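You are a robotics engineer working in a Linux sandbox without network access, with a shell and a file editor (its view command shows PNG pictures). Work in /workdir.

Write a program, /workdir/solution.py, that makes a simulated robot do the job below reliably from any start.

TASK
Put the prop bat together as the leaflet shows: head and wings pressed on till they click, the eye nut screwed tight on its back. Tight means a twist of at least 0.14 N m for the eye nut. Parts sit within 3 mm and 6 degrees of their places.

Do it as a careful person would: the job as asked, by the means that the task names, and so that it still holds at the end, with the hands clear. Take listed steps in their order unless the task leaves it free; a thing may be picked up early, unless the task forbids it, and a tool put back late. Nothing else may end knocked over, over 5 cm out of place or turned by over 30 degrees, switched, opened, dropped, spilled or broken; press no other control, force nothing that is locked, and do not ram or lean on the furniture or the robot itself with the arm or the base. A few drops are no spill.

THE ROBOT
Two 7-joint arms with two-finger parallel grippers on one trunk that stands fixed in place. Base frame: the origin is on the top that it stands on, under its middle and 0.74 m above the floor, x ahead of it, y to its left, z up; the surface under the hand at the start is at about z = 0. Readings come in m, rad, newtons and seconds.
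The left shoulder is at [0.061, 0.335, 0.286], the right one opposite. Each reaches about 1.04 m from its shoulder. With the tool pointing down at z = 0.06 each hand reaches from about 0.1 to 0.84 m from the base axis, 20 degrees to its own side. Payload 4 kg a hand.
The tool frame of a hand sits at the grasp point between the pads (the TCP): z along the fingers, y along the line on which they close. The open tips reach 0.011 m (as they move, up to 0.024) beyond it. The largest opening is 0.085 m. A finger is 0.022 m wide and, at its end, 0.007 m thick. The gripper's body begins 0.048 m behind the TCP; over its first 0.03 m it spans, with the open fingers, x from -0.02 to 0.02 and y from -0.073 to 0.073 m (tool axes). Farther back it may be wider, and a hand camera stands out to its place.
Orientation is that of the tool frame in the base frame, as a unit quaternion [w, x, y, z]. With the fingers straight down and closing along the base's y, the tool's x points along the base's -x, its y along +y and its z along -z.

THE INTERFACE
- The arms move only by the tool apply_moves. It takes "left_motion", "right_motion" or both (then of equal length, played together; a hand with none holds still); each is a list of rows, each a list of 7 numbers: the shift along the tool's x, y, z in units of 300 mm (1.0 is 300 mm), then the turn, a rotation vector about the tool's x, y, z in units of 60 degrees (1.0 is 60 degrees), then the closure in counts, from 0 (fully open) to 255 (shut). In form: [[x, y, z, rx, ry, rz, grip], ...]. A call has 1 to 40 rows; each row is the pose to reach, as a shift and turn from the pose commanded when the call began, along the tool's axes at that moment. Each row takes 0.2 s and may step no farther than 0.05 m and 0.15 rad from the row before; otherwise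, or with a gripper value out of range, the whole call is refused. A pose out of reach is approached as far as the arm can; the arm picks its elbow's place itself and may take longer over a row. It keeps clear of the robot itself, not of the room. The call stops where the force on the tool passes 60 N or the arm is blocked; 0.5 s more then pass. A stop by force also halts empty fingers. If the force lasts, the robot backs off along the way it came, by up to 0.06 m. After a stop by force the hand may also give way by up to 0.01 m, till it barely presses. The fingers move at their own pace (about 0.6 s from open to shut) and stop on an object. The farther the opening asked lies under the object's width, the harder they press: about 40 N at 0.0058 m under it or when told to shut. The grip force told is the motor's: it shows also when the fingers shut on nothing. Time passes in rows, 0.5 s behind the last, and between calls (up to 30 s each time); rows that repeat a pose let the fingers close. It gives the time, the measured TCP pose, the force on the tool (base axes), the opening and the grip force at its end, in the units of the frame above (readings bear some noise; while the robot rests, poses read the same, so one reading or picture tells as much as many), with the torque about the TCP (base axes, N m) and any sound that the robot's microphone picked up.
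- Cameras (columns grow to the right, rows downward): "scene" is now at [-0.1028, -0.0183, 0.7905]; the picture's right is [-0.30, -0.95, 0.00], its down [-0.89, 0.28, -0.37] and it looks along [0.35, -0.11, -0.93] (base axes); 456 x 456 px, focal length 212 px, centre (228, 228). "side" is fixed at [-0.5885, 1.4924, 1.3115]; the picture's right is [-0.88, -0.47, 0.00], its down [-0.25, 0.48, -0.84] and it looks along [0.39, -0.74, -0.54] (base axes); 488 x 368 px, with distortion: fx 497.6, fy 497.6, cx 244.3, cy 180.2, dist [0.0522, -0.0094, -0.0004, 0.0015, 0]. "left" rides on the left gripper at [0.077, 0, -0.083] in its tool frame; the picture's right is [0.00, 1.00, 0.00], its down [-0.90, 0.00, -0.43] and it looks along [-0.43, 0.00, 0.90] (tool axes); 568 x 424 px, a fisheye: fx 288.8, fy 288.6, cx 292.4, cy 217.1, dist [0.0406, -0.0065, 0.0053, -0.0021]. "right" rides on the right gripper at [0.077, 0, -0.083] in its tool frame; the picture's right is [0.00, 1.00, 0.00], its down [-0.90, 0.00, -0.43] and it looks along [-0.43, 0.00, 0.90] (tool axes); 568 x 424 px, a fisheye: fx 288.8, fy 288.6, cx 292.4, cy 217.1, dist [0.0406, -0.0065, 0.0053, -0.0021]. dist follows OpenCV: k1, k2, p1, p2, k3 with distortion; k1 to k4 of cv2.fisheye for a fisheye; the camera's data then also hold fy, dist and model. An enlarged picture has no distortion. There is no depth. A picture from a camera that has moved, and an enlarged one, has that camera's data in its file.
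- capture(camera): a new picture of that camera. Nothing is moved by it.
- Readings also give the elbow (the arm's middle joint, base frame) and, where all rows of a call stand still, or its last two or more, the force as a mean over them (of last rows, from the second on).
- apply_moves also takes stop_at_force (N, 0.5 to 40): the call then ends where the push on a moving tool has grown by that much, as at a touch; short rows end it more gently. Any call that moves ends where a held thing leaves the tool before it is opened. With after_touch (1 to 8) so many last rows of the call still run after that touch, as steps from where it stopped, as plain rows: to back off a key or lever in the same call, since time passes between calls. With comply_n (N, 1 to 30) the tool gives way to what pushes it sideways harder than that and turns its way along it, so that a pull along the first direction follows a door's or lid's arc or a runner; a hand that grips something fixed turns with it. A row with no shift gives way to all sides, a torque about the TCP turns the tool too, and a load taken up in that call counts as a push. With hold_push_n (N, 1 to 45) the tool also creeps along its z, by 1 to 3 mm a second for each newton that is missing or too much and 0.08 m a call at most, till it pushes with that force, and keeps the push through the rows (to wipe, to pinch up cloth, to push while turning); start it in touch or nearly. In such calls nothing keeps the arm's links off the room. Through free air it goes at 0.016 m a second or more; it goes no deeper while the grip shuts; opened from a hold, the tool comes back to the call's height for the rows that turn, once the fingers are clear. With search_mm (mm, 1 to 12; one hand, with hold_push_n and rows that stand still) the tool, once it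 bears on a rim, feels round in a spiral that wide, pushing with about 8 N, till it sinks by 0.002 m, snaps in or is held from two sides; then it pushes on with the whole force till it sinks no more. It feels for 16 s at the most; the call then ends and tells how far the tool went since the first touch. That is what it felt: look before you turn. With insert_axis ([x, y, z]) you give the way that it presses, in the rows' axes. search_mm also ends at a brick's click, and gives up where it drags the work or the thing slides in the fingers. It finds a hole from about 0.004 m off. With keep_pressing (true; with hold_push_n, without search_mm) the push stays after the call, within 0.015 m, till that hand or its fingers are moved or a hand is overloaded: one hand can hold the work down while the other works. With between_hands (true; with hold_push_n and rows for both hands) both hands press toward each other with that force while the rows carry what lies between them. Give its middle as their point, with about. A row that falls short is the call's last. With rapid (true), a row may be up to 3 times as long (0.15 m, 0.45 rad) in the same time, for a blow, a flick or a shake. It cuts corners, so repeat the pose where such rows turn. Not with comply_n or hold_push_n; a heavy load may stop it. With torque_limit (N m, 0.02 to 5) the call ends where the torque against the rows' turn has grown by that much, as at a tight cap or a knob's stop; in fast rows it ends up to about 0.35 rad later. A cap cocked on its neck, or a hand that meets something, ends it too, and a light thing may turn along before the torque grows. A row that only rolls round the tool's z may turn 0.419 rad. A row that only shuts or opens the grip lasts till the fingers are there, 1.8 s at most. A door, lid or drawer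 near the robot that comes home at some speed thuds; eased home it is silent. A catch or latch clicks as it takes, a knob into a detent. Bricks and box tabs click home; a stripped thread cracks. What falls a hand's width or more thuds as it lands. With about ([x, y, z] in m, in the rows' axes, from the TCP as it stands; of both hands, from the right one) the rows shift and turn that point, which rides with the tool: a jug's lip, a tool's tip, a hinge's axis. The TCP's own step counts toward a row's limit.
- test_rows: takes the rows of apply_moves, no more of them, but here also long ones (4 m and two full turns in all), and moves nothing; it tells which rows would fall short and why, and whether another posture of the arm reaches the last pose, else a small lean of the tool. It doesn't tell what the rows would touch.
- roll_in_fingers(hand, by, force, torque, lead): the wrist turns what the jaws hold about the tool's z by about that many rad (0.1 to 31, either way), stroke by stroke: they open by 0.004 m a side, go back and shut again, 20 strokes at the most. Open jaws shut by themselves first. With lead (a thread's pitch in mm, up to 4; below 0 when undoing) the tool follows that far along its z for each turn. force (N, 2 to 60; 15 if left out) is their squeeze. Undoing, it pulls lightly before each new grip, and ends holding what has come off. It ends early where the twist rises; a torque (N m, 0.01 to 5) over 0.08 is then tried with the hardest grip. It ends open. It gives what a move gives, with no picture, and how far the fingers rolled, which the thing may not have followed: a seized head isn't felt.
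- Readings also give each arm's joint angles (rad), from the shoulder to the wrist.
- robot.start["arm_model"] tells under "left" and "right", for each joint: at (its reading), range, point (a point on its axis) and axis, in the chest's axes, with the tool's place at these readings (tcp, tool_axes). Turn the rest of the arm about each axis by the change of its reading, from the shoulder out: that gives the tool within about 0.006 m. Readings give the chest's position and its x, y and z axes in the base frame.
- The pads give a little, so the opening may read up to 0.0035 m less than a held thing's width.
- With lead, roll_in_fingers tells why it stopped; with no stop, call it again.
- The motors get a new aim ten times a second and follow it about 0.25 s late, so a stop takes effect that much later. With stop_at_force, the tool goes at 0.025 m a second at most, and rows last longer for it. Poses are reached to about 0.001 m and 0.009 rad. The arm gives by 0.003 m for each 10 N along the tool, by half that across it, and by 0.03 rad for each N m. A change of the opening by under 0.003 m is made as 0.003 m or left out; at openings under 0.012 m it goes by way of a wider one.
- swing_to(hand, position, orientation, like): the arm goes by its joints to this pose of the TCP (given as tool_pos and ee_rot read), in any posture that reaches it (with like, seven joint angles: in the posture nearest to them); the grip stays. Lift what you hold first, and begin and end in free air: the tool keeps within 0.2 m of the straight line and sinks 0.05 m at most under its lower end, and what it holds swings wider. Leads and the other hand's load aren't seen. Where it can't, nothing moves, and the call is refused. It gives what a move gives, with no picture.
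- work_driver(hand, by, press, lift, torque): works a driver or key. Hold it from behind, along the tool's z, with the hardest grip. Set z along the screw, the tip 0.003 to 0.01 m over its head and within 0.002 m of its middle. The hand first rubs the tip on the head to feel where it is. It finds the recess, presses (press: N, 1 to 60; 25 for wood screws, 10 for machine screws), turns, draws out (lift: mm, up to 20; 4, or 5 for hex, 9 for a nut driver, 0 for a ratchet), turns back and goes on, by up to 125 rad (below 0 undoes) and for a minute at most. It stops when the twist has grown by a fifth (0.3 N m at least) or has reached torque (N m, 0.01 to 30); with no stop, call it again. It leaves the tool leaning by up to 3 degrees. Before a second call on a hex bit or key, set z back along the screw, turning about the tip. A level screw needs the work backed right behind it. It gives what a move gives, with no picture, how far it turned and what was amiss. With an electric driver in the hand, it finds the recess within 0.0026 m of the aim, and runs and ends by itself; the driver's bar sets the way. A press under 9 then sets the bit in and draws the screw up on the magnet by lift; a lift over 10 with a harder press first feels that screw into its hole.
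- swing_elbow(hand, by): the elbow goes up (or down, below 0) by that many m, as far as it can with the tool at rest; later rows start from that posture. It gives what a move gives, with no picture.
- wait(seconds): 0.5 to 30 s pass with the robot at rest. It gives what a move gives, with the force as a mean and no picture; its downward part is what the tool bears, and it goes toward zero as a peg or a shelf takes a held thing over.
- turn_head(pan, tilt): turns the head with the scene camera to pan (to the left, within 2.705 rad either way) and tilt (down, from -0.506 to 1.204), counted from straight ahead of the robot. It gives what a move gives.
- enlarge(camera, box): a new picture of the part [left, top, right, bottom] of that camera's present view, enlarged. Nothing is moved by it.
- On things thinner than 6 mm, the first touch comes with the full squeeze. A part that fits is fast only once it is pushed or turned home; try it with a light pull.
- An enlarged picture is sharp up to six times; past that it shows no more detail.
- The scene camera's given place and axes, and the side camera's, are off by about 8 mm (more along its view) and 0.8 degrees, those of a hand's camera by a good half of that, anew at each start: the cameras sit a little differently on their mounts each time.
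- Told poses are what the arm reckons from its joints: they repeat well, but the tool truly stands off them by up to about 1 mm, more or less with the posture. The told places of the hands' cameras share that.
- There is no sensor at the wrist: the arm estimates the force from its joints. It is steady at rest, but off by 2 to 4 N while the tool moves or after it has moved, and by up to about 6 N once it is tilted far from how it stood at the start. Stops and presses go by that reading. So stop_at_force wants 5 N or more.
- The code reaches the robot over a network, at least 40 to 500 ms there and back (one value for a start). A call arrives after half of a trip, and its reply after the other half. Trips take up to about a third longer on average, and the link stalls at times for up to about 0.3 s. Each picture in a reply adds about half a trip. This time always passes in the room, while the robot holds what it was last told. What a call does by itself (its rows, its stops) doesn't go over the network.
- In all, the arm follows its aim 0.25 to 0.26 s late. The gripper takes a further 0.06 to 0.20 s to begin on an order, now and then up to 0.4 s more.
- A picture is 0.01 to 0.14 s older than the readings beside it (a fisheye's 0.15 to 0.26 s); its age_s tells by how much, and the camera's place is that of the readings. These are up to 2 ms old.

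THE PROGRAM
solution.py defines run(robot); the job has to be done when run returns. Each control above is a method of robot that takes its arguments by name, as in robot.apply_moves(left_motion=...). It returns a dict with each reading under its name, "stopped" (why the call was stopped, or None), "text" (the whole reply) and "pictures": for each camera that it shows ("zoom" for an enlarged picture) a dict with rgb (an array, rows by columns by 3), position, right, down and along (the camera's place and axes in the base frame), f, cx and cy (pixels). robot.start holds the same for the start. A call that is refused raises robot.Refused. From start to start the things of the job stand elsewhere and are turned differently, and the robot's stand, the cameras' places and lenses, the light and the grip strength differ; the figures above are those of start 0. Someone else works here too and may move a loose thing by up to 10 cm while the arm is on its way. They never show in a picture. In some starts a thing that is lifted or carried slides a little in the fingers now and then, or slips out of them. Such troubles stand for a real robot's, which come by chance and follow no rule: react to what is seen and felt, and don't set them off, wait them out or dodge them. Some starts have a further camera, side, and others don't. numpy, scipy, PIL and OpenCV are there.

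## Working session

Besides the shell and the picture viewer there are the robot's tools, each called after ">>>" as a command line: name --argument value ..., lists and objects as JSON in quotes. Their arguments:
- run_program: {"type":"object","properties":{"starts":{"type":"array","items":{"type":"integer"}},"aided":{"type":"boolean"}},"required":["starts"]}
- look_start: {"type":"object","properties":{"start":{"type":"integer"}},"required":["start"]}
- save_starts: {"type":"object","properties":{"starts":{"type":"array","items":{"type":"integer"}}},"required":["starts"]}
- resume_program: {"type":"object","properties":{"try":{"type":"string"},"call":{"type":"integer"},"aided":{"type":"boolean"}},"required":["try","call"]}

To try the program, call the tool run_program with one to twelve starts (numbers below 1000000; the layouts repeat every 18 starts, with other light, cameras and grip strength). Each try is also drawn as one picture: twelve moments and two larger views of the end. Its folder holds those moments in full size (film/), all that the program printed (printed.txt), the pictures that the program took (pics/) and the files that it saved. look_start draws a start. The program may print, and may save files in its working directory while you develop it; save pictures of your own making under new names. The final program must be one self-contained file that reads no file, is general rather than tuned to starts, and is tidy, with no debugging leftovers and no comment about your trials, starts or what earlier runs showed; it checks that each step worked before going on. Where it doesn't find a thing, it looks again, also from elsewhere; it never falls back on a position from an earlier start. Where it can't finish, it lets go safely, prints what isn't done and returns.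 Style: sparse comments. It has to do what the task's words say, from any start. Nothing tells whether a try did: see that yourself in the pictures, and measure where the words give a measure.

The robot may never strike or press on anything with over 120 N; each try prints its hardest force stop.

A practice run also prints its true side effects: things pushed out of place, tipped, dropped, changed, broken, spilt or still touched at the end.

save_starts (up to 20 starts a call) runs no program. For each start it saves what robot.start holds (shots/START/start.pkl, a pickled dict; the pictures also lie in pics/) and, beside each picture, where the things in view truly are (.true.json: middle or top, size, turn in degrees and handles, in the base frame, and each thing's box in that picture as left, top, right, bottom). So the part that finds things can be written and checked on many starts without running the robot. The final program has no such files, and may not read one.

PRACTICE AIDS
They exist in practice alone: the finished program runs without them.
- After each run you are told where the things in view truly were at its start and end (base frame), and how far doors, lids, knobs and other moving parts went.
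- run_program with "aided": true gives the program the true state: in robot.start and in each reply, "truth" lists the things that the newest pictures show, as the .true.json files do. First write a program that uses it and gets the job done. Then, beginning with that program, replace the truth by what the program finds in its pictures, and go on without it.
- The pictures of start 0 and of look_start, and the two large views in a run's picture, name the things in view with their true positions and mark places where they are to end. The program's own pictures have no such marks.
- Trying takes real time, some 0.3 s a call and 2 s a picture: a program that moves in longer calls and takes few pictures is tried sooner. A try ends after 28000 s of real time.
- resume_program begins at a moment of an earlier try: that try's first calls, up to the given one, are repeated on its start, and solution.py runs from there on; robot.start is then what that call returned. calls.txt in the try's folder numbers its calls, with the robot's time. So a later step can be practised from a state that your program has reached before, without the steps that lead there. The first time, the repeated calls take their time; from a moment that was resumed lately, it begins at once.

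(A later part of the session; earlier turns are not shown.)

>>> run_program --starts '[400,401,402,403,404,405,406,407,408,409,410,411]' --aided false

```text
start 400: the program ran to its end; ended at 1316 s after 744 calls; force stops 0; side effects: none; picture: runs/051_start400/film.png
truly, at the start (base frame, m): bat body middle [0.428, -0.182, 0.042], turned -72.0 degrees; bat head middle [0.363, -0.019, 0.016], turned 10.0 degrees; left bat wing middle [0.229, -0.154, 0.008], turned 23.0 degrees; right bat wing middle [0.1, 0.052, 0.008], turned 178.0 degrees; eye nut middle [0.21, -0.336, 0.006], turned -116.0 degrees; bat leaflet middle [0.617, 0.007, 0.133], turned -91.0 degrees
truly, at the end (base frame, m): bat body middle [0.432, -0.177, 0.042], turned 177.0 degrees; bat head middle [0.376, -0.175, 0.077], turned 178.0 degrees; left bat wing middle [0.422, -0.271, 0.066], turned 177.0 degrees; right bat wing middle [0.432, -0.082, 0.066], turned 177.0 degrees; eye nut middle [0.442, -0.177, 0.096], turned 21.0 degrees; tall picket middle [0.278, 0.753, 0.089], turned -90.0 degrees; tall picket middle [0.278, 0.697, 0.089], turned -90.0 degrees; short picket middle [0.222, 0.697, 0.074], turned -90.0 degrees
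stopped in row 11 (left hand): the held thing left the tool
stopped in row 9 (left hand): the held thing left the tool
stopped in row 5 (right hand): the held thing left the tool
stopped in row 15 (right hand): the held thing left the tool
The bat is assembled.

start 401: the program ran to its end; ended at 874 s after 497 calls; force stops 0; side effects: none; picture: runs/051_start401/film.png
truly, at the start (base frame, m): bat body middle [0.393, -0.239, 0.042], turned -21.0 degrees; bat head middle [0.245, 0.061, 0.016], turned 92.0 degrees; left bat wing middle [0.133, -0.138, 0.008], turned 108.0 degrees; right bat wing middle [0.123, 0.114, 0.008], turned 2.0 degrees; eye nut middle [0.404, -0.044, 0.006], turned -89.0 degrees; bat leaflet middle [0.597, -0.042, 0.133], turned -91.0 degrees; small headstone middle [0.33, 0.315, 0.044], turned -90.0 degrees; finial middle [0.267, 0.287, 0.024], turned 90.0 degrees
truly, at the end (base frame, m): bat body middle [0.367, -0.244, 0.042], turned -22.0 degrees; bat head middle [0.42, -0.265, 0.077], turned -21.0 degrees; left bat wing middle [0.407, -0.158, 0.066], turned -21.0 degrees; right bat wing middle [0.337, -0.334, 0.066], turned -22.0 degrees; eye nut middle [0.358, -0.241, 0.096], turned -178.0 degrees; tall picket middle [0.278, 0.753, 0.089], turned -90.0 degrees; tall picket middle [0.278, 0.697, 0.089], turned -90.0 degrees; short picket middle [0.222, 0.753, 0.074], turned -90.0 degrees; short picket middle [0.222, 0.697, 0.074], turned -90.0 degrees
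The bat is assembled.

start 402: the program ran to its end; ended at 892 s after 464 calls; force stops 0; side effects: none; picture: runs/051_start402/film.png
truly, at the start (base frame, m): bat body middle [0.203, -0.557, 0.042], turned -119.0 degrees; bat head middle [0.341, -0.53, 0.016], turned 75.0 degrees; left bat wing middle [0.106, -0.717, 0.008], turned 112.0 degrees; right bat wing middle [0.198, -0.333, 0.008], turned -158.0 degrees; eye nut middle [0.372, -0.668, 0.006], turned -26.0 degrees; bat leaflet middle [0.596, -0.521, 0.133], turned -89.0 degrees; fence leaflet middle [0.614, 0.02, 0.133], turned -90.0 degrees; small headstone middle [0.33, -0.185, 0.044], turned -90.0 degrees; fence cross rail middle [0.33, 0.02, 0.006], turned -90.0 degrees; tall picket middle [0.278, 0.197, 0.089], turned -90.0 degrees; finial middle [0.267, -0.155, 0.024], turned 90.0 degrees; tall picket middle [0.278, 0.253, 0.089], turned -90.0 degrees; short picket middle [0.222, 0.197, 0.074], turned -90.0 degrees; finial middle [0.267, -0.213, 0.024], turned 90.0 degrees; finial middle [0.211, -0.155, 0.024], turned 90.0 degrees
truly, at the end (base frame, m): bat body middle [0.201, -0.557, 0.042], turned -142.0 degrees; bat head middle [0.157, -0.591, 0.077], turned -142.0 degrees; left bat wing middle [0.255, -0.634, 0.066], turned -142.0 degrees; right bat wing middle [0.14, -0.484, 0.066], turned -143.0 degrees; eye nut middle [0.209, -0.55, 0.096], turned 2.0 degrees
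The bat is assembled.

start 403: the program ran to its end; ended at 1076 s after 583 calls; force stops 0; side effects: none; picture: runs/051_start403/film.png
truly, at the start (base frame, m): bat body middle [0.35, -0.086, 0.042], turned -83.0 degrees; bat head middle [0.372, 0.059, 0.016], turned 174.0 degrees; left bat wing middle [0.186, -0.155, 0.008], turned -180.0 degrees; right bat wing middle [0.348, 0.193, 0.008], turned 92.0 degrees; eye nut middle [0.301, 0.077, 0.006], turned 175.0 degrees; bat leaflet middle [0.578, 0.067, 0.133], turned -87.0 degrees; small headstone middle [0.33, 0.315, 0.044], turned -90.0 degrees; finial middle [0.267, 0.287, 0.024], turned 90.0 degrees; finial middle [0.267, 0.345, 0.024], turned 90.0 degrees; finial middle [0.211, 0.287, 0.024], turned 90.0 degrees; finial middle [0.211, 0.345, 0.024], turned 90.0 degrees
truly, at the end (base frame, m): bat body middle [0.359, -0.123, 0.042], turned -148.0 degrees; bat head middle [0.311, -0.152, 0.077], turned -148.0 degrees; left bat wing middle [0.403, -0.206, 0.066], turned -149.0 degrees; right bat wing middle [0.305, -0.045, 0.066], turned -148.0 degrees; eye nut middle [0.367, -0.117, 0.096], turned 11.0 degrees; tall picket middle [0.278, 0.753, 0.089], turned -90.0 degrees; tall picket middle [0.278, 0.697, 0.089], turned -90.0 degrees; short picket middle [0.222, 0.697, 0.074], turned -90.0 degrees
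stopped in row 4 (left hand): the held thing left the tool
The bat is assembled.

start 404: the program ran to its end; ended at 911 s after 586 calls; force stops 0; side effects: none; picture: runs/051_start404/film.png
truly, at the start (base frame, m): bat body middle [0.103, -0.185, 0.042], turned 136.0 degrees; bat head middle [0.295, -0.099, 0.016], turned 20.0 degrees; left bat wing middle [0.293, -0.266, 0.008], turned -116.0 degrees; right bat wing middle [0.287, 0.018, 0.008], turned -131.0 degrees; eye nut middle [0.219, -0.114, 0.006], turned 77.0 degrees; bat leaflet middle [0.593, -0.123, 0.133], turned -95.0 degrees; small headstone middle [0.33, 0.215, 0.044], turned -90.0 degrees
truly, at the end (base frame, m): bat body middle [0.105, -0.1, 0.042], turned -64.0 degrees; bat head middle [0.13, -0.15, 0.077], turned -64.0 degrees; left bat wing middle [0.192, -0.063, 0.066], turned -63.0 degrees; right bat wing middle [0.022, -0.146, 0.066], turned -64.0 degrees; eye nut middle [0.1, -0.091, 0.096], turned 141.0 degrees; tall picket middle [0.278, 0.653, 0.089], turned -90.0 degrees; short picket middle [0.222, 0.653, 0.074], turned -90.0 degrees; tall picket middle [0.278, 0.597, 0.089], turned -90.0 degrees; short picket middle [0.222, 0.597, 0.074], turned -90.0 degrees
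stopped in row 4 (left hand): the held thing left the tool
stopped in row 4 (left hand): the held thing left the tool
The bat is assembled.

start 405: the program ran to its end; ended at 1145 s after 752 calls; force stops 0; side effects: none; picture: runs/051_start405/film.png
truly, at the start (base frame, m): bat body middle [0.277, 0.16, 0.042], turned 34.0 degrees; bat head middle [0.358, -0.043, 0.016], turned -77.0 degrees; left bat wing middle [0.163, -0.174, 0.008], turned -178.0 degrees; right bat wing middle [0.415, -0.159, 0.008], turned 1.0 degrees; eye nut middle [0.289, -0.273, 0.006], turned -6.0 degrees; bat leaflet middle [0.626, -0.155, 0.133], turned -91.0 degrees; small headstone middle [0.33, 0.315, 0.044], turned -90.0 degrees; finial middle [0.267, 0.287, 0.024], turned 90.0 degrees; finial middle [0.267, 0.345, 0.024], turned 90.0 degrees; finial middle [0.211, 0.287, 0.024], turned 90.0 degrees; finial middle [0.211, 0.345, 0.024], turned 90.0 degrees
truly, at the end (base frame, m): bat body middle [0.264, 0.162, 0.042], turned -84.0 degrees; bat head middle [0.27, 0.106, 0.077], turned -84.0 degrees; left bat wing middle [0.358, 0.168, 0.066], turned -83.0 degrees; right bat wing middle [0.17, 0.148, 0.066], turned -85.0 degrees; eye nut middle [0.263, 0.173, 0.096], turned -60.0 degrees; tall picket middle [0.278, 0.753, 0.089], turned -90.0 degrees; tall picket middle [0.278, 0.697, 0.089], turned -90.0 degrees; short picket middle [0.222, 0.753, 0.074], turned -90.0 degrees; short picket middle [0.222, 0.697, 0.074], turned -90.0 degrees
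stopped in row 10 (left hand): the held thing left the tool
stopped in row 7 (left hand): the held thing left the tool
stopped in row 16 (right hand): the held thing left the tool
the eye nut was not gripped well
the eye nut was not gripped well
the eye nut was not gripped well
The bat is assembled.

start 406: the program ran to its end; ended at 752 s after 498 calls; force stops 0; side effects: none; picture: runs/051_start406/film.png
truly, at the start (base frame, m): bat body middle [0.188, 0.023, 0.042], turned -11.0 degrees; bat head middle [0.302, 0.044, 0.016], turned 169.0 degrees; left bat wing middle [0.165, -0.14, 0.008], turned -145.0 degrees; right bat wing middle [0.395, -0.138, 0.008], turned 95.0 degrees; eye nut middle [0.399, 0.002, 0.006], turned -163.0 degrees; small headstone middle [0.33, 0.315, 0.044], turned -90.0 degrees; bat leaflet middle [0.598, -0.07, 0.133], turned -89.0 degrees; finial middle [0.267, 0.287, 0.024], turned 90.0 degrees; finial middle [0.267, 0.345, 0.024], turned 90.0 degrees; finial middle [0.211, 0.287, 0.024], turned 90.0 degrees; finial middle [0.211, 0.345, 0.024], turned 90.0 degrees
truly, at the end (base frame, m): bat body middle [0.185, 0.018, 0.042], turned -34.0 degrees; bat head middle [0.232, -0.013, 0.077], turned -33.0 degrees; left bat wing middle [0.242, 0.094, 0.066], turned -33.0 degrees; right bat wing middle [0.137, -0.063, 0.066], turned -34.0 degrees; eye nut middle [0.177, 0.024, 0.096], turned -85.0 degrees; tall picket middle [0.278, 0.697, 0.089], turned -90.0 degrees
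The bat is assembled.

start 407: the program ran to its end; ended at 1485 s after 875 calls; force stops 0; side effects: none; picture: runs/051_start407/film.png
truly, at the start (base frame, m): bat body middle [0.323, 0.11, 0.042], turned 158.0 degrees; bat head middle [0.188, -0.031, 0.016], turned -84.0 degrees; left bat wing middle [0.424, -0.277, 0.008], turned 28.0 degrees; right bat wing middle [0.188, -0.196, 0.008], turned 52.0 degrees; eye nut middle [0.285, -0.032, 0.006], turned -148.0 degrees; bat leaflet middle [0.615, 0.061, 0.133], turned -93.0 degrees; small headstone middle [0.33, 0.315, 0.044], turned -90.0 degrees
truly, at the end (base frame, m): bat body middle [0.328, 0.113, 0.042], turned 135.0 degrees; bat head middle [0.288, 0.153, 0.077], turned 136.0 degrees; left bat wing middle [0.258, 0.049, 0.066], turned 136.0 degrees; right bat wing middle [0.391, 0.183, 0.066], turned 134.0 degrees; eye nut middle [0.335, 0.106, 0.096], turned 99.0 degrees; tall picket middle [0.278, 0.753, 0.089], turned -90.0 degrees; tall picket middle [0.278, 0.697, 0.089], turned -90.0 degrees; short picket middle [0.222, 0.753, 0.074], turned -90.0 degrees; short picket middle [0.222, 0.697, 0.074], turned -90.0 degrees
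stopped in row 10 (right hand): the held thing left the tool
stopped in row 8 (right hand): the held thing left the tool
stopped in row 7 (left hand): the held thing left the tool
stopped in row 7 (right hand): the held thing left the tool
stopped in row 3 (left hand): the held thing left the tool
stopped in row 16 (right hand): the held thing left the tool
stopped in row 9 (right hand): the held thing left the tool
The bat is assembled.

start 408: the program ran to its end; ended at 804 s after 532 calls; force stops 0; side effects: none; picture: runs/051_start408/film.png
truly, at the start (base frame, m): bat body middle [0.383, -0.009, 0.042], turned -91.0 degrees; bat head middle [0.276, 0.037, 0.016], turned 110.0 degrees; left bat wing middle [0.123, -0.186, 0.008], turned 40.0 degrees; right bat wing middle [0.22, 0.174, 0.008], turned -61.0 degrees; eye nut middle [0.419, -0.221, 0.006], turned -157.0 degrees; bat leaflet middle [0.563, 0.006, 0.133], turned -89.0 degrees; small headstone middle [0.33, 0.315, 0.044], turned -90.0 degrees; finial middle [0.267, 0.287, 0.024], turned 90.0 degrees; finial middle [0.267, 0.345, 0.024], turned 90.0 degrees; finial middle [0.211, 0.287, 0.024], turned 90.0 degrees; finial middle [0.211, 0.345, 0.024], turned 90.0 degrees
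truly, at the end (base frame, m): bat body middle [0.393, -0.037, 0.042], turned 177.0 degrees; bat head middle [0.337, -0.034, 0.077], turned 178.0 degrees; left bat wing middle [0.383, -0.131, 0.066], turned 177.0 degrees; right bat wing middle [0.394, 0.058, 0.066], turned 176.0 degrees; eye nut middle [0.403, -0.037, 0.096], turned 35.0 degrees; tall picket middle [0.278, 0.753, 0.089], turned -90.0 degrees; tall picket middle [0.278, 0.697, 0.089], turned -90.0 degrees; short picket middle [0.222, 0.753, 0.074], turned -90.0 degrees; short picket middle [0.222, 0.697, 0.074], turned -90.0 degrees
The bat is assembled.

start 409: the program ran to its end; ended at 1060 s after 636 calls; force stops 0; side effects: none; picture: runs/051_start409/film.png
truly, at the start (base frame, m): bat body middle [0.378, -0.144, 0.042], turned -117.0 degrees; bat head middle [0.341, 0.234, 0.016], turned 19.0 degrees; left bat wing middle [0.195, -0.065, 0.008], turned -4.0 degrees; right bat wing middle [0.343, 0.096, 0.008], turned -167.0 degrees; eye nut middle [0.163, -0.273, 0.006], turned -132.0 degrees; bat leaflet middle [0.607, 0.05, 0.133], turned -91.0 degrees; small headstone middle [0.33, 0.315, 0.044], turned -90.0 degrees
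truly, at the end (base frame, m): bat body middle [0.374, -0.141, 0.042], turned -140.0 degrees; bat head middle [0.331, -0.177, 0.077], turned -140.0 degrees; left bat wing middle [0.431, -0.216, 0.066], turned -140.0 degrees; right bat wing middle [0.31, -0.071, 0.066], turned -141.0 degrees; eye nut middle [0.382, -0.134, 0.096], turned -161.0 degrees; tall picket middle [0.278, 0.697, 0.089], turned -90.0 degrees
stopped in row 19 (left hand): the held thing left the tool
stopped in row 9 (right hand): the held thing left the tool
The bat is assembled.

start 410: the program ran to its end; ended at 1448 s after 866 calls; force stops 0; side effects: none; picture: runs/051_start410/film.png
truly, at the start (base frame, m): bat body middle [0.171, 0.148, 0.042], turned 174.0 degrees; bat head middle [0.375, 0.144, 0.016], turned -94.0 degrees; left bat wing middle [0.086, -0.189, 0.008], turned -174.0 degrees; right bat wing middle [0.412, 0.008, 0.008], turned 50.0 degrees; eye nut middle [0.132, -0.013, 0.006], turned -120.0 degrees; fence leaflet middle [0.614, 0.47, 0.133], turned -90.0 degrees; bat leaflet middle [0.624, -0.067, 0.133], turned -92.0 degrees; small headstone middle [0.33, 0.265, 0.044], turned -90.0 degrees; fence cross rail middle [0.33, 0.47, 0.006], turned -90.0 degrees; finial middle [0.267, 0.295, 0.024], turned 90.0 degrees; finial middle [0.267, 0.237, 0.024], turned 90.0 degrees; finial middle [0.211, 0.295, 0.024], turned 90.0 degrees; finial middle [0.211, 0.237, 0.024], turned 90.0 degrees; tall picket middle [0.278, 0.647, 0.089], turned -90.0 degrees
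truly, at the end (base frame, m): bat body middle [0.19, 0.141, 0.042], turned -123.0 degrees; bat head middle [0.16, 0.094, 0.077], turned -123.0 degrees; left bat wing middle [0.267, 0.085, 0.066], turned -123.0 degrees; right bat wing middle [0.109, 0.189, 0.066], turned -124.0 degrees; eye nut middle [0.196, 0.15, 0.096], turned 66.0 degrees; tall picket middle [0.278, 0.703, 0.089], turned -90.0 degrees; tall picket middle [0.278, 0.647, 0.089], turned -90.0 degrees; short picket middle [0.222, 0.703, 0.074], turned -90.0 degrees; short picket middle [0.222, 0.647, 0.074], turned -90.0 degrees
the body is not where it was
stopped in row 4 (right hand): the held thing left the tool
the eye nut was not gripped well
the eye nut is not where it was
stopped in row 3 (left hand): the held thing left the tool
stopped in row 5 (left hand): the held thing left the tool
stopped in row 3 (left hand): the held thing left the tool
stopped in row 6 (right hand): the held thing left the tool
stopped in row 3 (left hand): the held thing left the tool
stopped in row 11 (left hand): the held thing left the tool
The bat is assembled.

start 411: the program ran to its end; ended at 1204 s after 715 calls; force stops 0; side effects: none; picture: runs/051_start411/film.png
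truly, at the start (base frame, m): bat body middle [0.245, -0.166, 0.042], turned 175.0 degrees; bat head middle [0.257, 0.097, 0.016], turned 101.0 degrees; left bat wing middle [0.293, -0.002, 0.008], turned -85.0 degrees; right bat wing middle [0.126, 0.152, 0.008], turned -131.0 degrees; eye nut middle [0.326, -0.283, 0.006], turned 35.0 degrees; small headstone middle [0.33, 0.315, 0.044], turned -90.0 degrees; bat leaflet middle [0.571, -0.157, 0.133], turned -105.0 degrees; finial middle [0.267, 0.287, 0.024], turned 90.0 degrees; finial middle [0.211, 0.287, 0.024], turned 90.0 degrees; finial middle [0.267, 0.345, 0.024], turned 90.0 degrees; finial middle [0.211, 0.345, 0.024], turned 90.0 degrees
truly, at the end (base frame, m): bat body middle [0.151, -0.097, 0.042], turned 156.0 degrees; bat head middle [0.1, -0.074, 0.077], turned 157.0 degrees; left bat wing middle [0.108, -0.181, 0.066], turned 156.0 degrees; right bat wing middle [0.185, -0.008, 0.066], turned 156.0 degrees; eye nut middle [0.161, -0.101, 0.096], turned 90.0 degrees; tall picket middle [0.278, 0.697, 0.089], turned -90.0 degrees
stopped in row 3 (left hand): the held thing left the tool
stopped in row 17 (left hand): the held thing left the tool
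The bat is assembled.
```

```bash
cd /workdir && cat > /tmp/e051.txt <<'E'
400 432 -177 177 | 376 -175 77 178 | 422 -271 66 177 | 432 -82 66 177 | 442 -177 96 0
401 367 -244 -22 | 420 -265 77 -21 | 407 -158 66 -21 | 337 -334 66 -22 | 358 -241 96 0
402 201 -557 -142 | 157 -591 77 -142 | 255 -634 66 -142 | 140 -484 66 -143 | 209 -550 96 0
403 359 -123 -148 | 311 -152 77 -148 | 403 -206 66 -149 | 305 -45 66 -148 | 367 -117 96 0
404 105 -100 -64 | 130 -150 77 -64 | 192 -63 66 -63 | 22 -146 66 -64 | 100 -91 96 0
405 264 162 -84 | 270 106 77 -84 | 358 168 66 -83 | 170 148 66 -85 | 263 173 96 0
406 185 18 -34 | 232 -13 77 -33 | 242 94 66 -33 | 137 -63 66 -34 | 177 24 96 0
407 328 113 135 | 288 153 77 136 | 258 49 66 136 | 391 183 66 134 | 335 106 96 0
408 393 -37 177 | 337 -34 77 178 | 383 -131 66 177 | 394 58 66 176 | 403 -37 96 0
409 374 -141 -140 | 331 -177 77 -140 | 431 -216 66 -140 | 310 -71 66 -141 | 382 -134 96 0
410 190 141 -123 | 160 94 77 -123 | 267 85 66 -123 | 109 189 66 -124 | 196 150 96 0
411 151 -97 156 | 100 -74 77 157 | 108 -181 66 156 | 185 -8 66 156 | 161 -101 96 0
E
python dev/endchk.py < /tmp/e051.txt; cat dev/endchk.py; ls runs/051_start410; head -c 1500 runs/051_start410/calls.txt
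```

```text
400 1.0mm/+1 0.4mm/+0 0.6mm/+0 0.7mm/+0
401 1.2mm/+1 0.6mm/+1 0.7mm/+0 1.1mm/+0
402 0.5mm/+0 0.8mm/+0 2.3mm/-1 0.7mm/+0
403 0.9mm/+0 1.6mm/-1 0.9mm/+0 1.0mm/+0
404 0.6mm/+0 0.5mm/+1 0.5mm/+0 0.6mm/+0
405 0.5mm/+0 1.5mm/+1 1.3mm/-1 0.7mm/+0
406 0.8mm/+1 0.7mm/+1 0.6mm/+0 0.7mm/+0
407 0.7mm/+1 1.1mm/+1 0.6mm/-1 0.6mm/+0
408 0.4mm/+1 0.4mm/+0 1.4mm/-1 0.7mm/+0
409 0.4mm/+0 0.9mm/+0 1.3mm/-1 0.4mm/+0
410 0.5mm/+0 0.7mm/+0 1.5mm/-1 0.5mm/+0
411 0.4mm/+1 0.4mm/+0 0.7mm/+0 0.6mm/+0
# lines: start  body x y yaw | head x y z yaw | left | right | nut   (mm, degrees)
import sys,numpy as np
MID=[[5.3,0,24.7],[-4.3,63.5,7.7],[-4.3,-63.5,7.7],[0,0,18.7]]; SEAT=[(49,0,52),(8,31,58),(8,-31,58),(-12,0,77)]
def R(a): a=np.radians(a); return np.array([[np.cos(a),-np.sin(a),0],[np.sin(a),np.cos(a),0],[0,0,1]])
for l in sys.stdin:
    v=[float(x) for x in l.replace('|',' ').split()]
    if not v: continue
    s,b,P=v[0],v[1:4],np.reshape(v[4:],(4,4)); o=np.array([b[0],b[1],0])-R(b[2])@[-1.6,0,0]
    print(int(s),*[f"{np.linalg.norm(p[:3]-o-R(b[2])@np.add(m,q)):.1f}mm/{(p[3]-b[2]+180)%360-180 if k<3 else 0:+.0f}" for k,(p,m,q) in enumerate(zip(P,MID,SEAT))])
calls.txt
film
film.png
pics
printed.txt
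solution.py
1 0.3 s test_rows
2 2.4 s apply_moves
3 2.7 s test_rows
4 3.8 s apply_moves
5 11.6 s swing_to
6 25.2 s swing_to
7 26.5 s apply_moves
8 27.4 s apply_moves
9 27.7 s enlarge
10 29.1 s apply_moves
11 30.0 s apply_moves
12 30.2 s enlarge
13 30.5 s enlarge
14 31.2 s capture
15 35.8 s enlarge
16 36.5 s enlarge
17 42.5 s swing_to
18 43.4 s apply_moves
19 44.4 s apply_moves
20 44.7 s capture
21 45.6 s enlarge
22 48.7 s enlarge
23 52.3 s enlarge
24 57.9 s swing_to
25 58.8 s apply_moves
26 59.7 s apply_moves
27 59.9 s capture
28 62.6 s swing_to
29 63.5 s apply_moves
30 64.4 s apply_moves
31 64.6 s capture
32 67.6 s swing_to
33 78.3 s swing_to
34 80.0 s apply_moves
35 80.9 s apply_moves
36 81.1 s enlarge
37 82.6 s apply_moves
38 83.5 s apply_moves
39 83.7 s enlarge
40 84.0 s enlarge
41 84.7 s capture
42 88.3 s swing_to
43 89.2 s apply_moves
44 90.1 s apply_moves
45 90.3 s capture
46 93.3 s swing_to
47 94.2 s apply_moves
48 95.1 s apply_moves
49 95.3 s capture
50 98.7 s swing_to
51 99.6 s apply_moves
52 100.5 s apply_moves
53 100.8 s capture
54 109.1 s swing_to
55 116.4 s swing_to
56 117.3 s apply_moves
57 118.2 s apply_moves
58 118.5 s test_rows
59 120.6 s apply_moves
60 120.8 s enlarge
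61 121.5 s test_rows
62 123.6 s apply_moves
63 127.6 s swing_to
64 128.5 s apply_moves
65 129.4 s apply_moves
66 129.6 s capture
67 130.9 s enlarge
68 137.7 s swing_to
69 138.6 s apply_moves
70 139.6 s apply_moves
71 139.9 s test_rows
72 142.0 s apply_moves
73 142.2 s enlarge
74 143.8 s apply_moves
75 144
```

View /workdir/runs/051_start410/film.png

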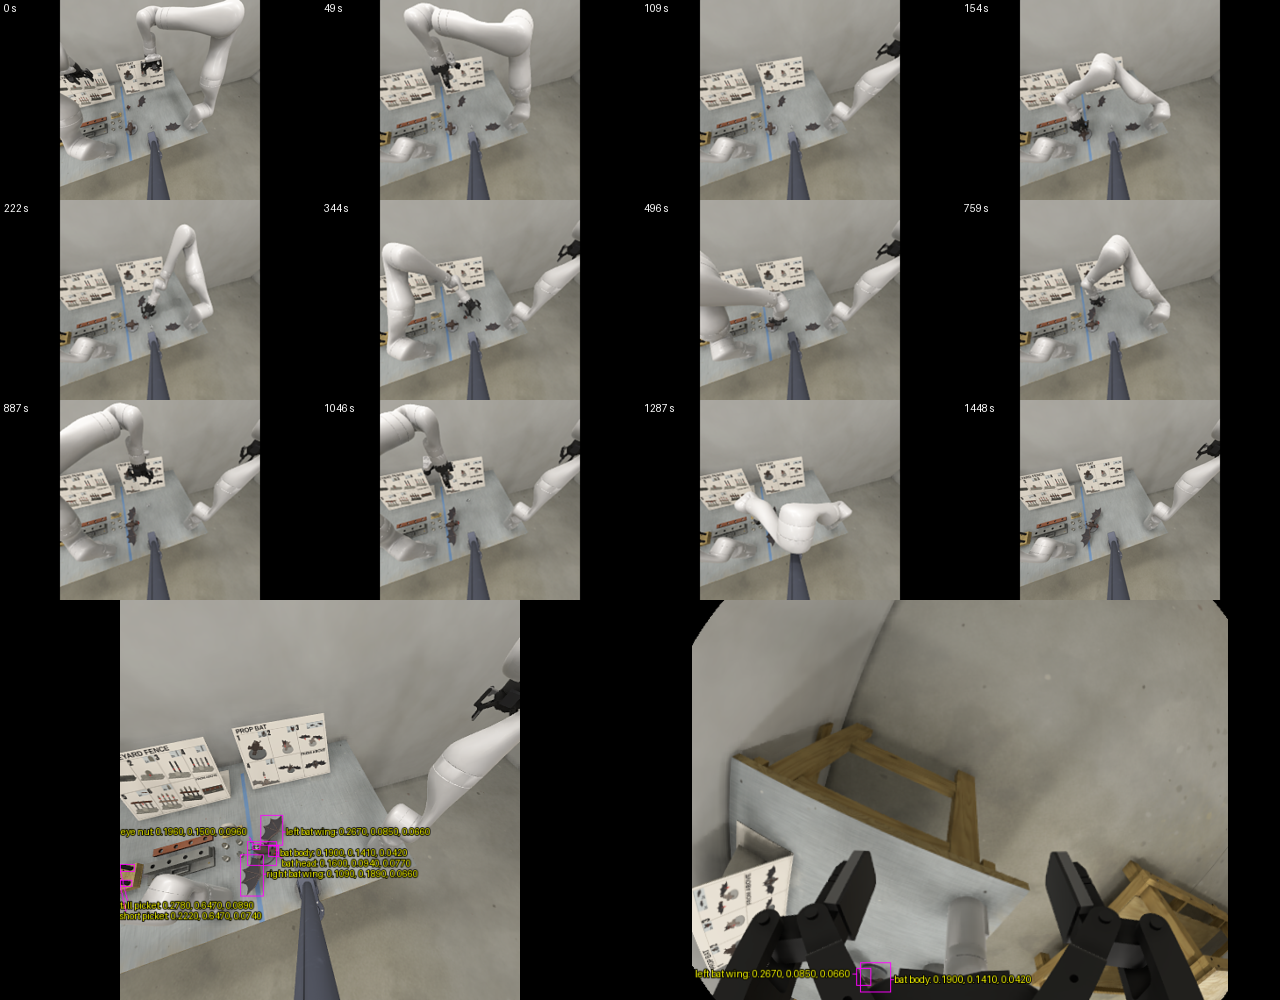

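View /workdir/runs/051_start407/film.png

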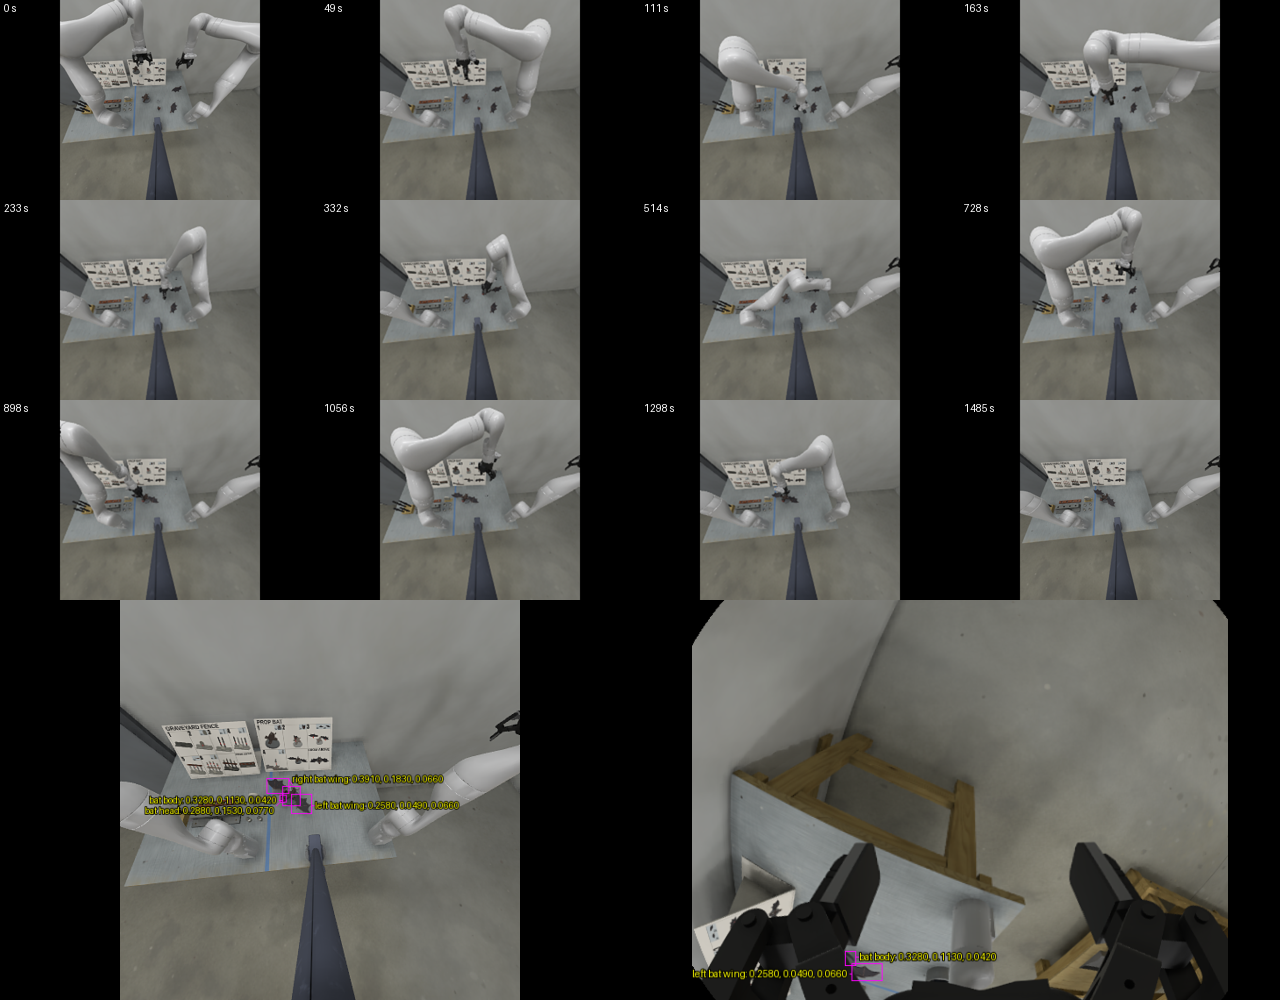

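```bash
cd /workdir && python - <<'E'
import glob,os
from PIL import Image, ImageDraw
S=Image.new('RGB',(4*400,3*400))
for k,s in enumerate(range(400,412)):
    fs=sorted(glob.glob(f'runs/051_start{s}/pics/*.png'),key=lambda f:int(os.path.basename(f).split('_')[0]))
    im=Image.open(fs[-1]).convert('RGB').resize((400,400)); ImageDraw.Draw(im).text((4,4),f'{s} {os.path.basename(fs[-1])}',fill=(255,255,0))
    S.paste(im,(k%4*400,k//4*400))
S.save('/tmp/ends051.png')
E
for s in $(seq 400 411); do echo $s slips $(grep -c 'left the tool' runs/051_start$s/printed.txt) regrips $(grep -c 'not gripped' runs/051_start$s/printed.txt) moved $(grep -c 'not where' runs/051_start$s/printed.txt); done; cmp solution.py runs/051_start400/solution.py && echo same; grep -n "open(\|truth\|pickle\|imwrite\|np.save" solution.py
```

```text
400 slips 4 regrips 0 moved 0
401 slips 0 regrips 0 moved 0
402 slips 0 regrips 0 moved 0
403 slips 1 regrips 0 moved 0
404 slips 2 regrips 0 moved 0
405 slips 3 regrips 3 moved 0
406 slips 0 regrips 0 moved 0
407 slips 7 regrips 0 moved 0
408 slips 0 regrips 0 moved 0
409 slips 2 regrips 0 moved 0
410 slips 7 regrips 1 moved 2
411 slips 2 regrips 0 moved 0
same
```

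View /tmp/ends051.png

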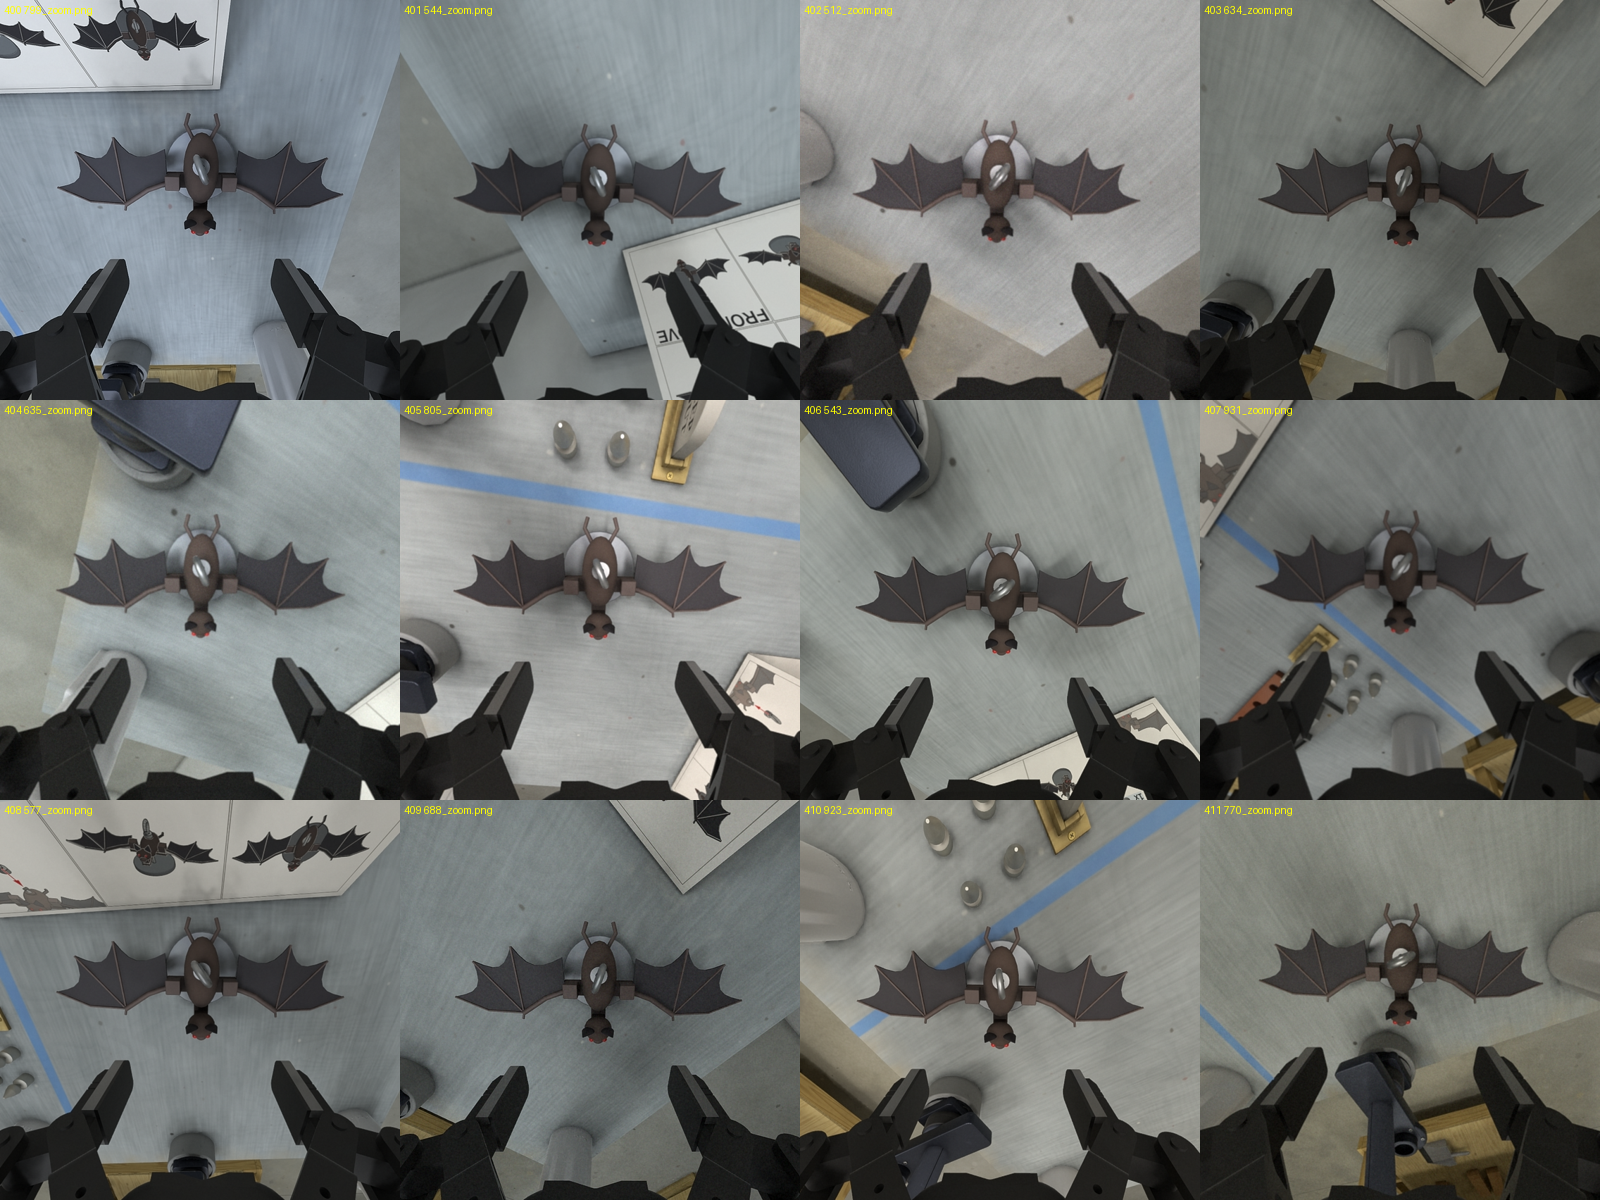

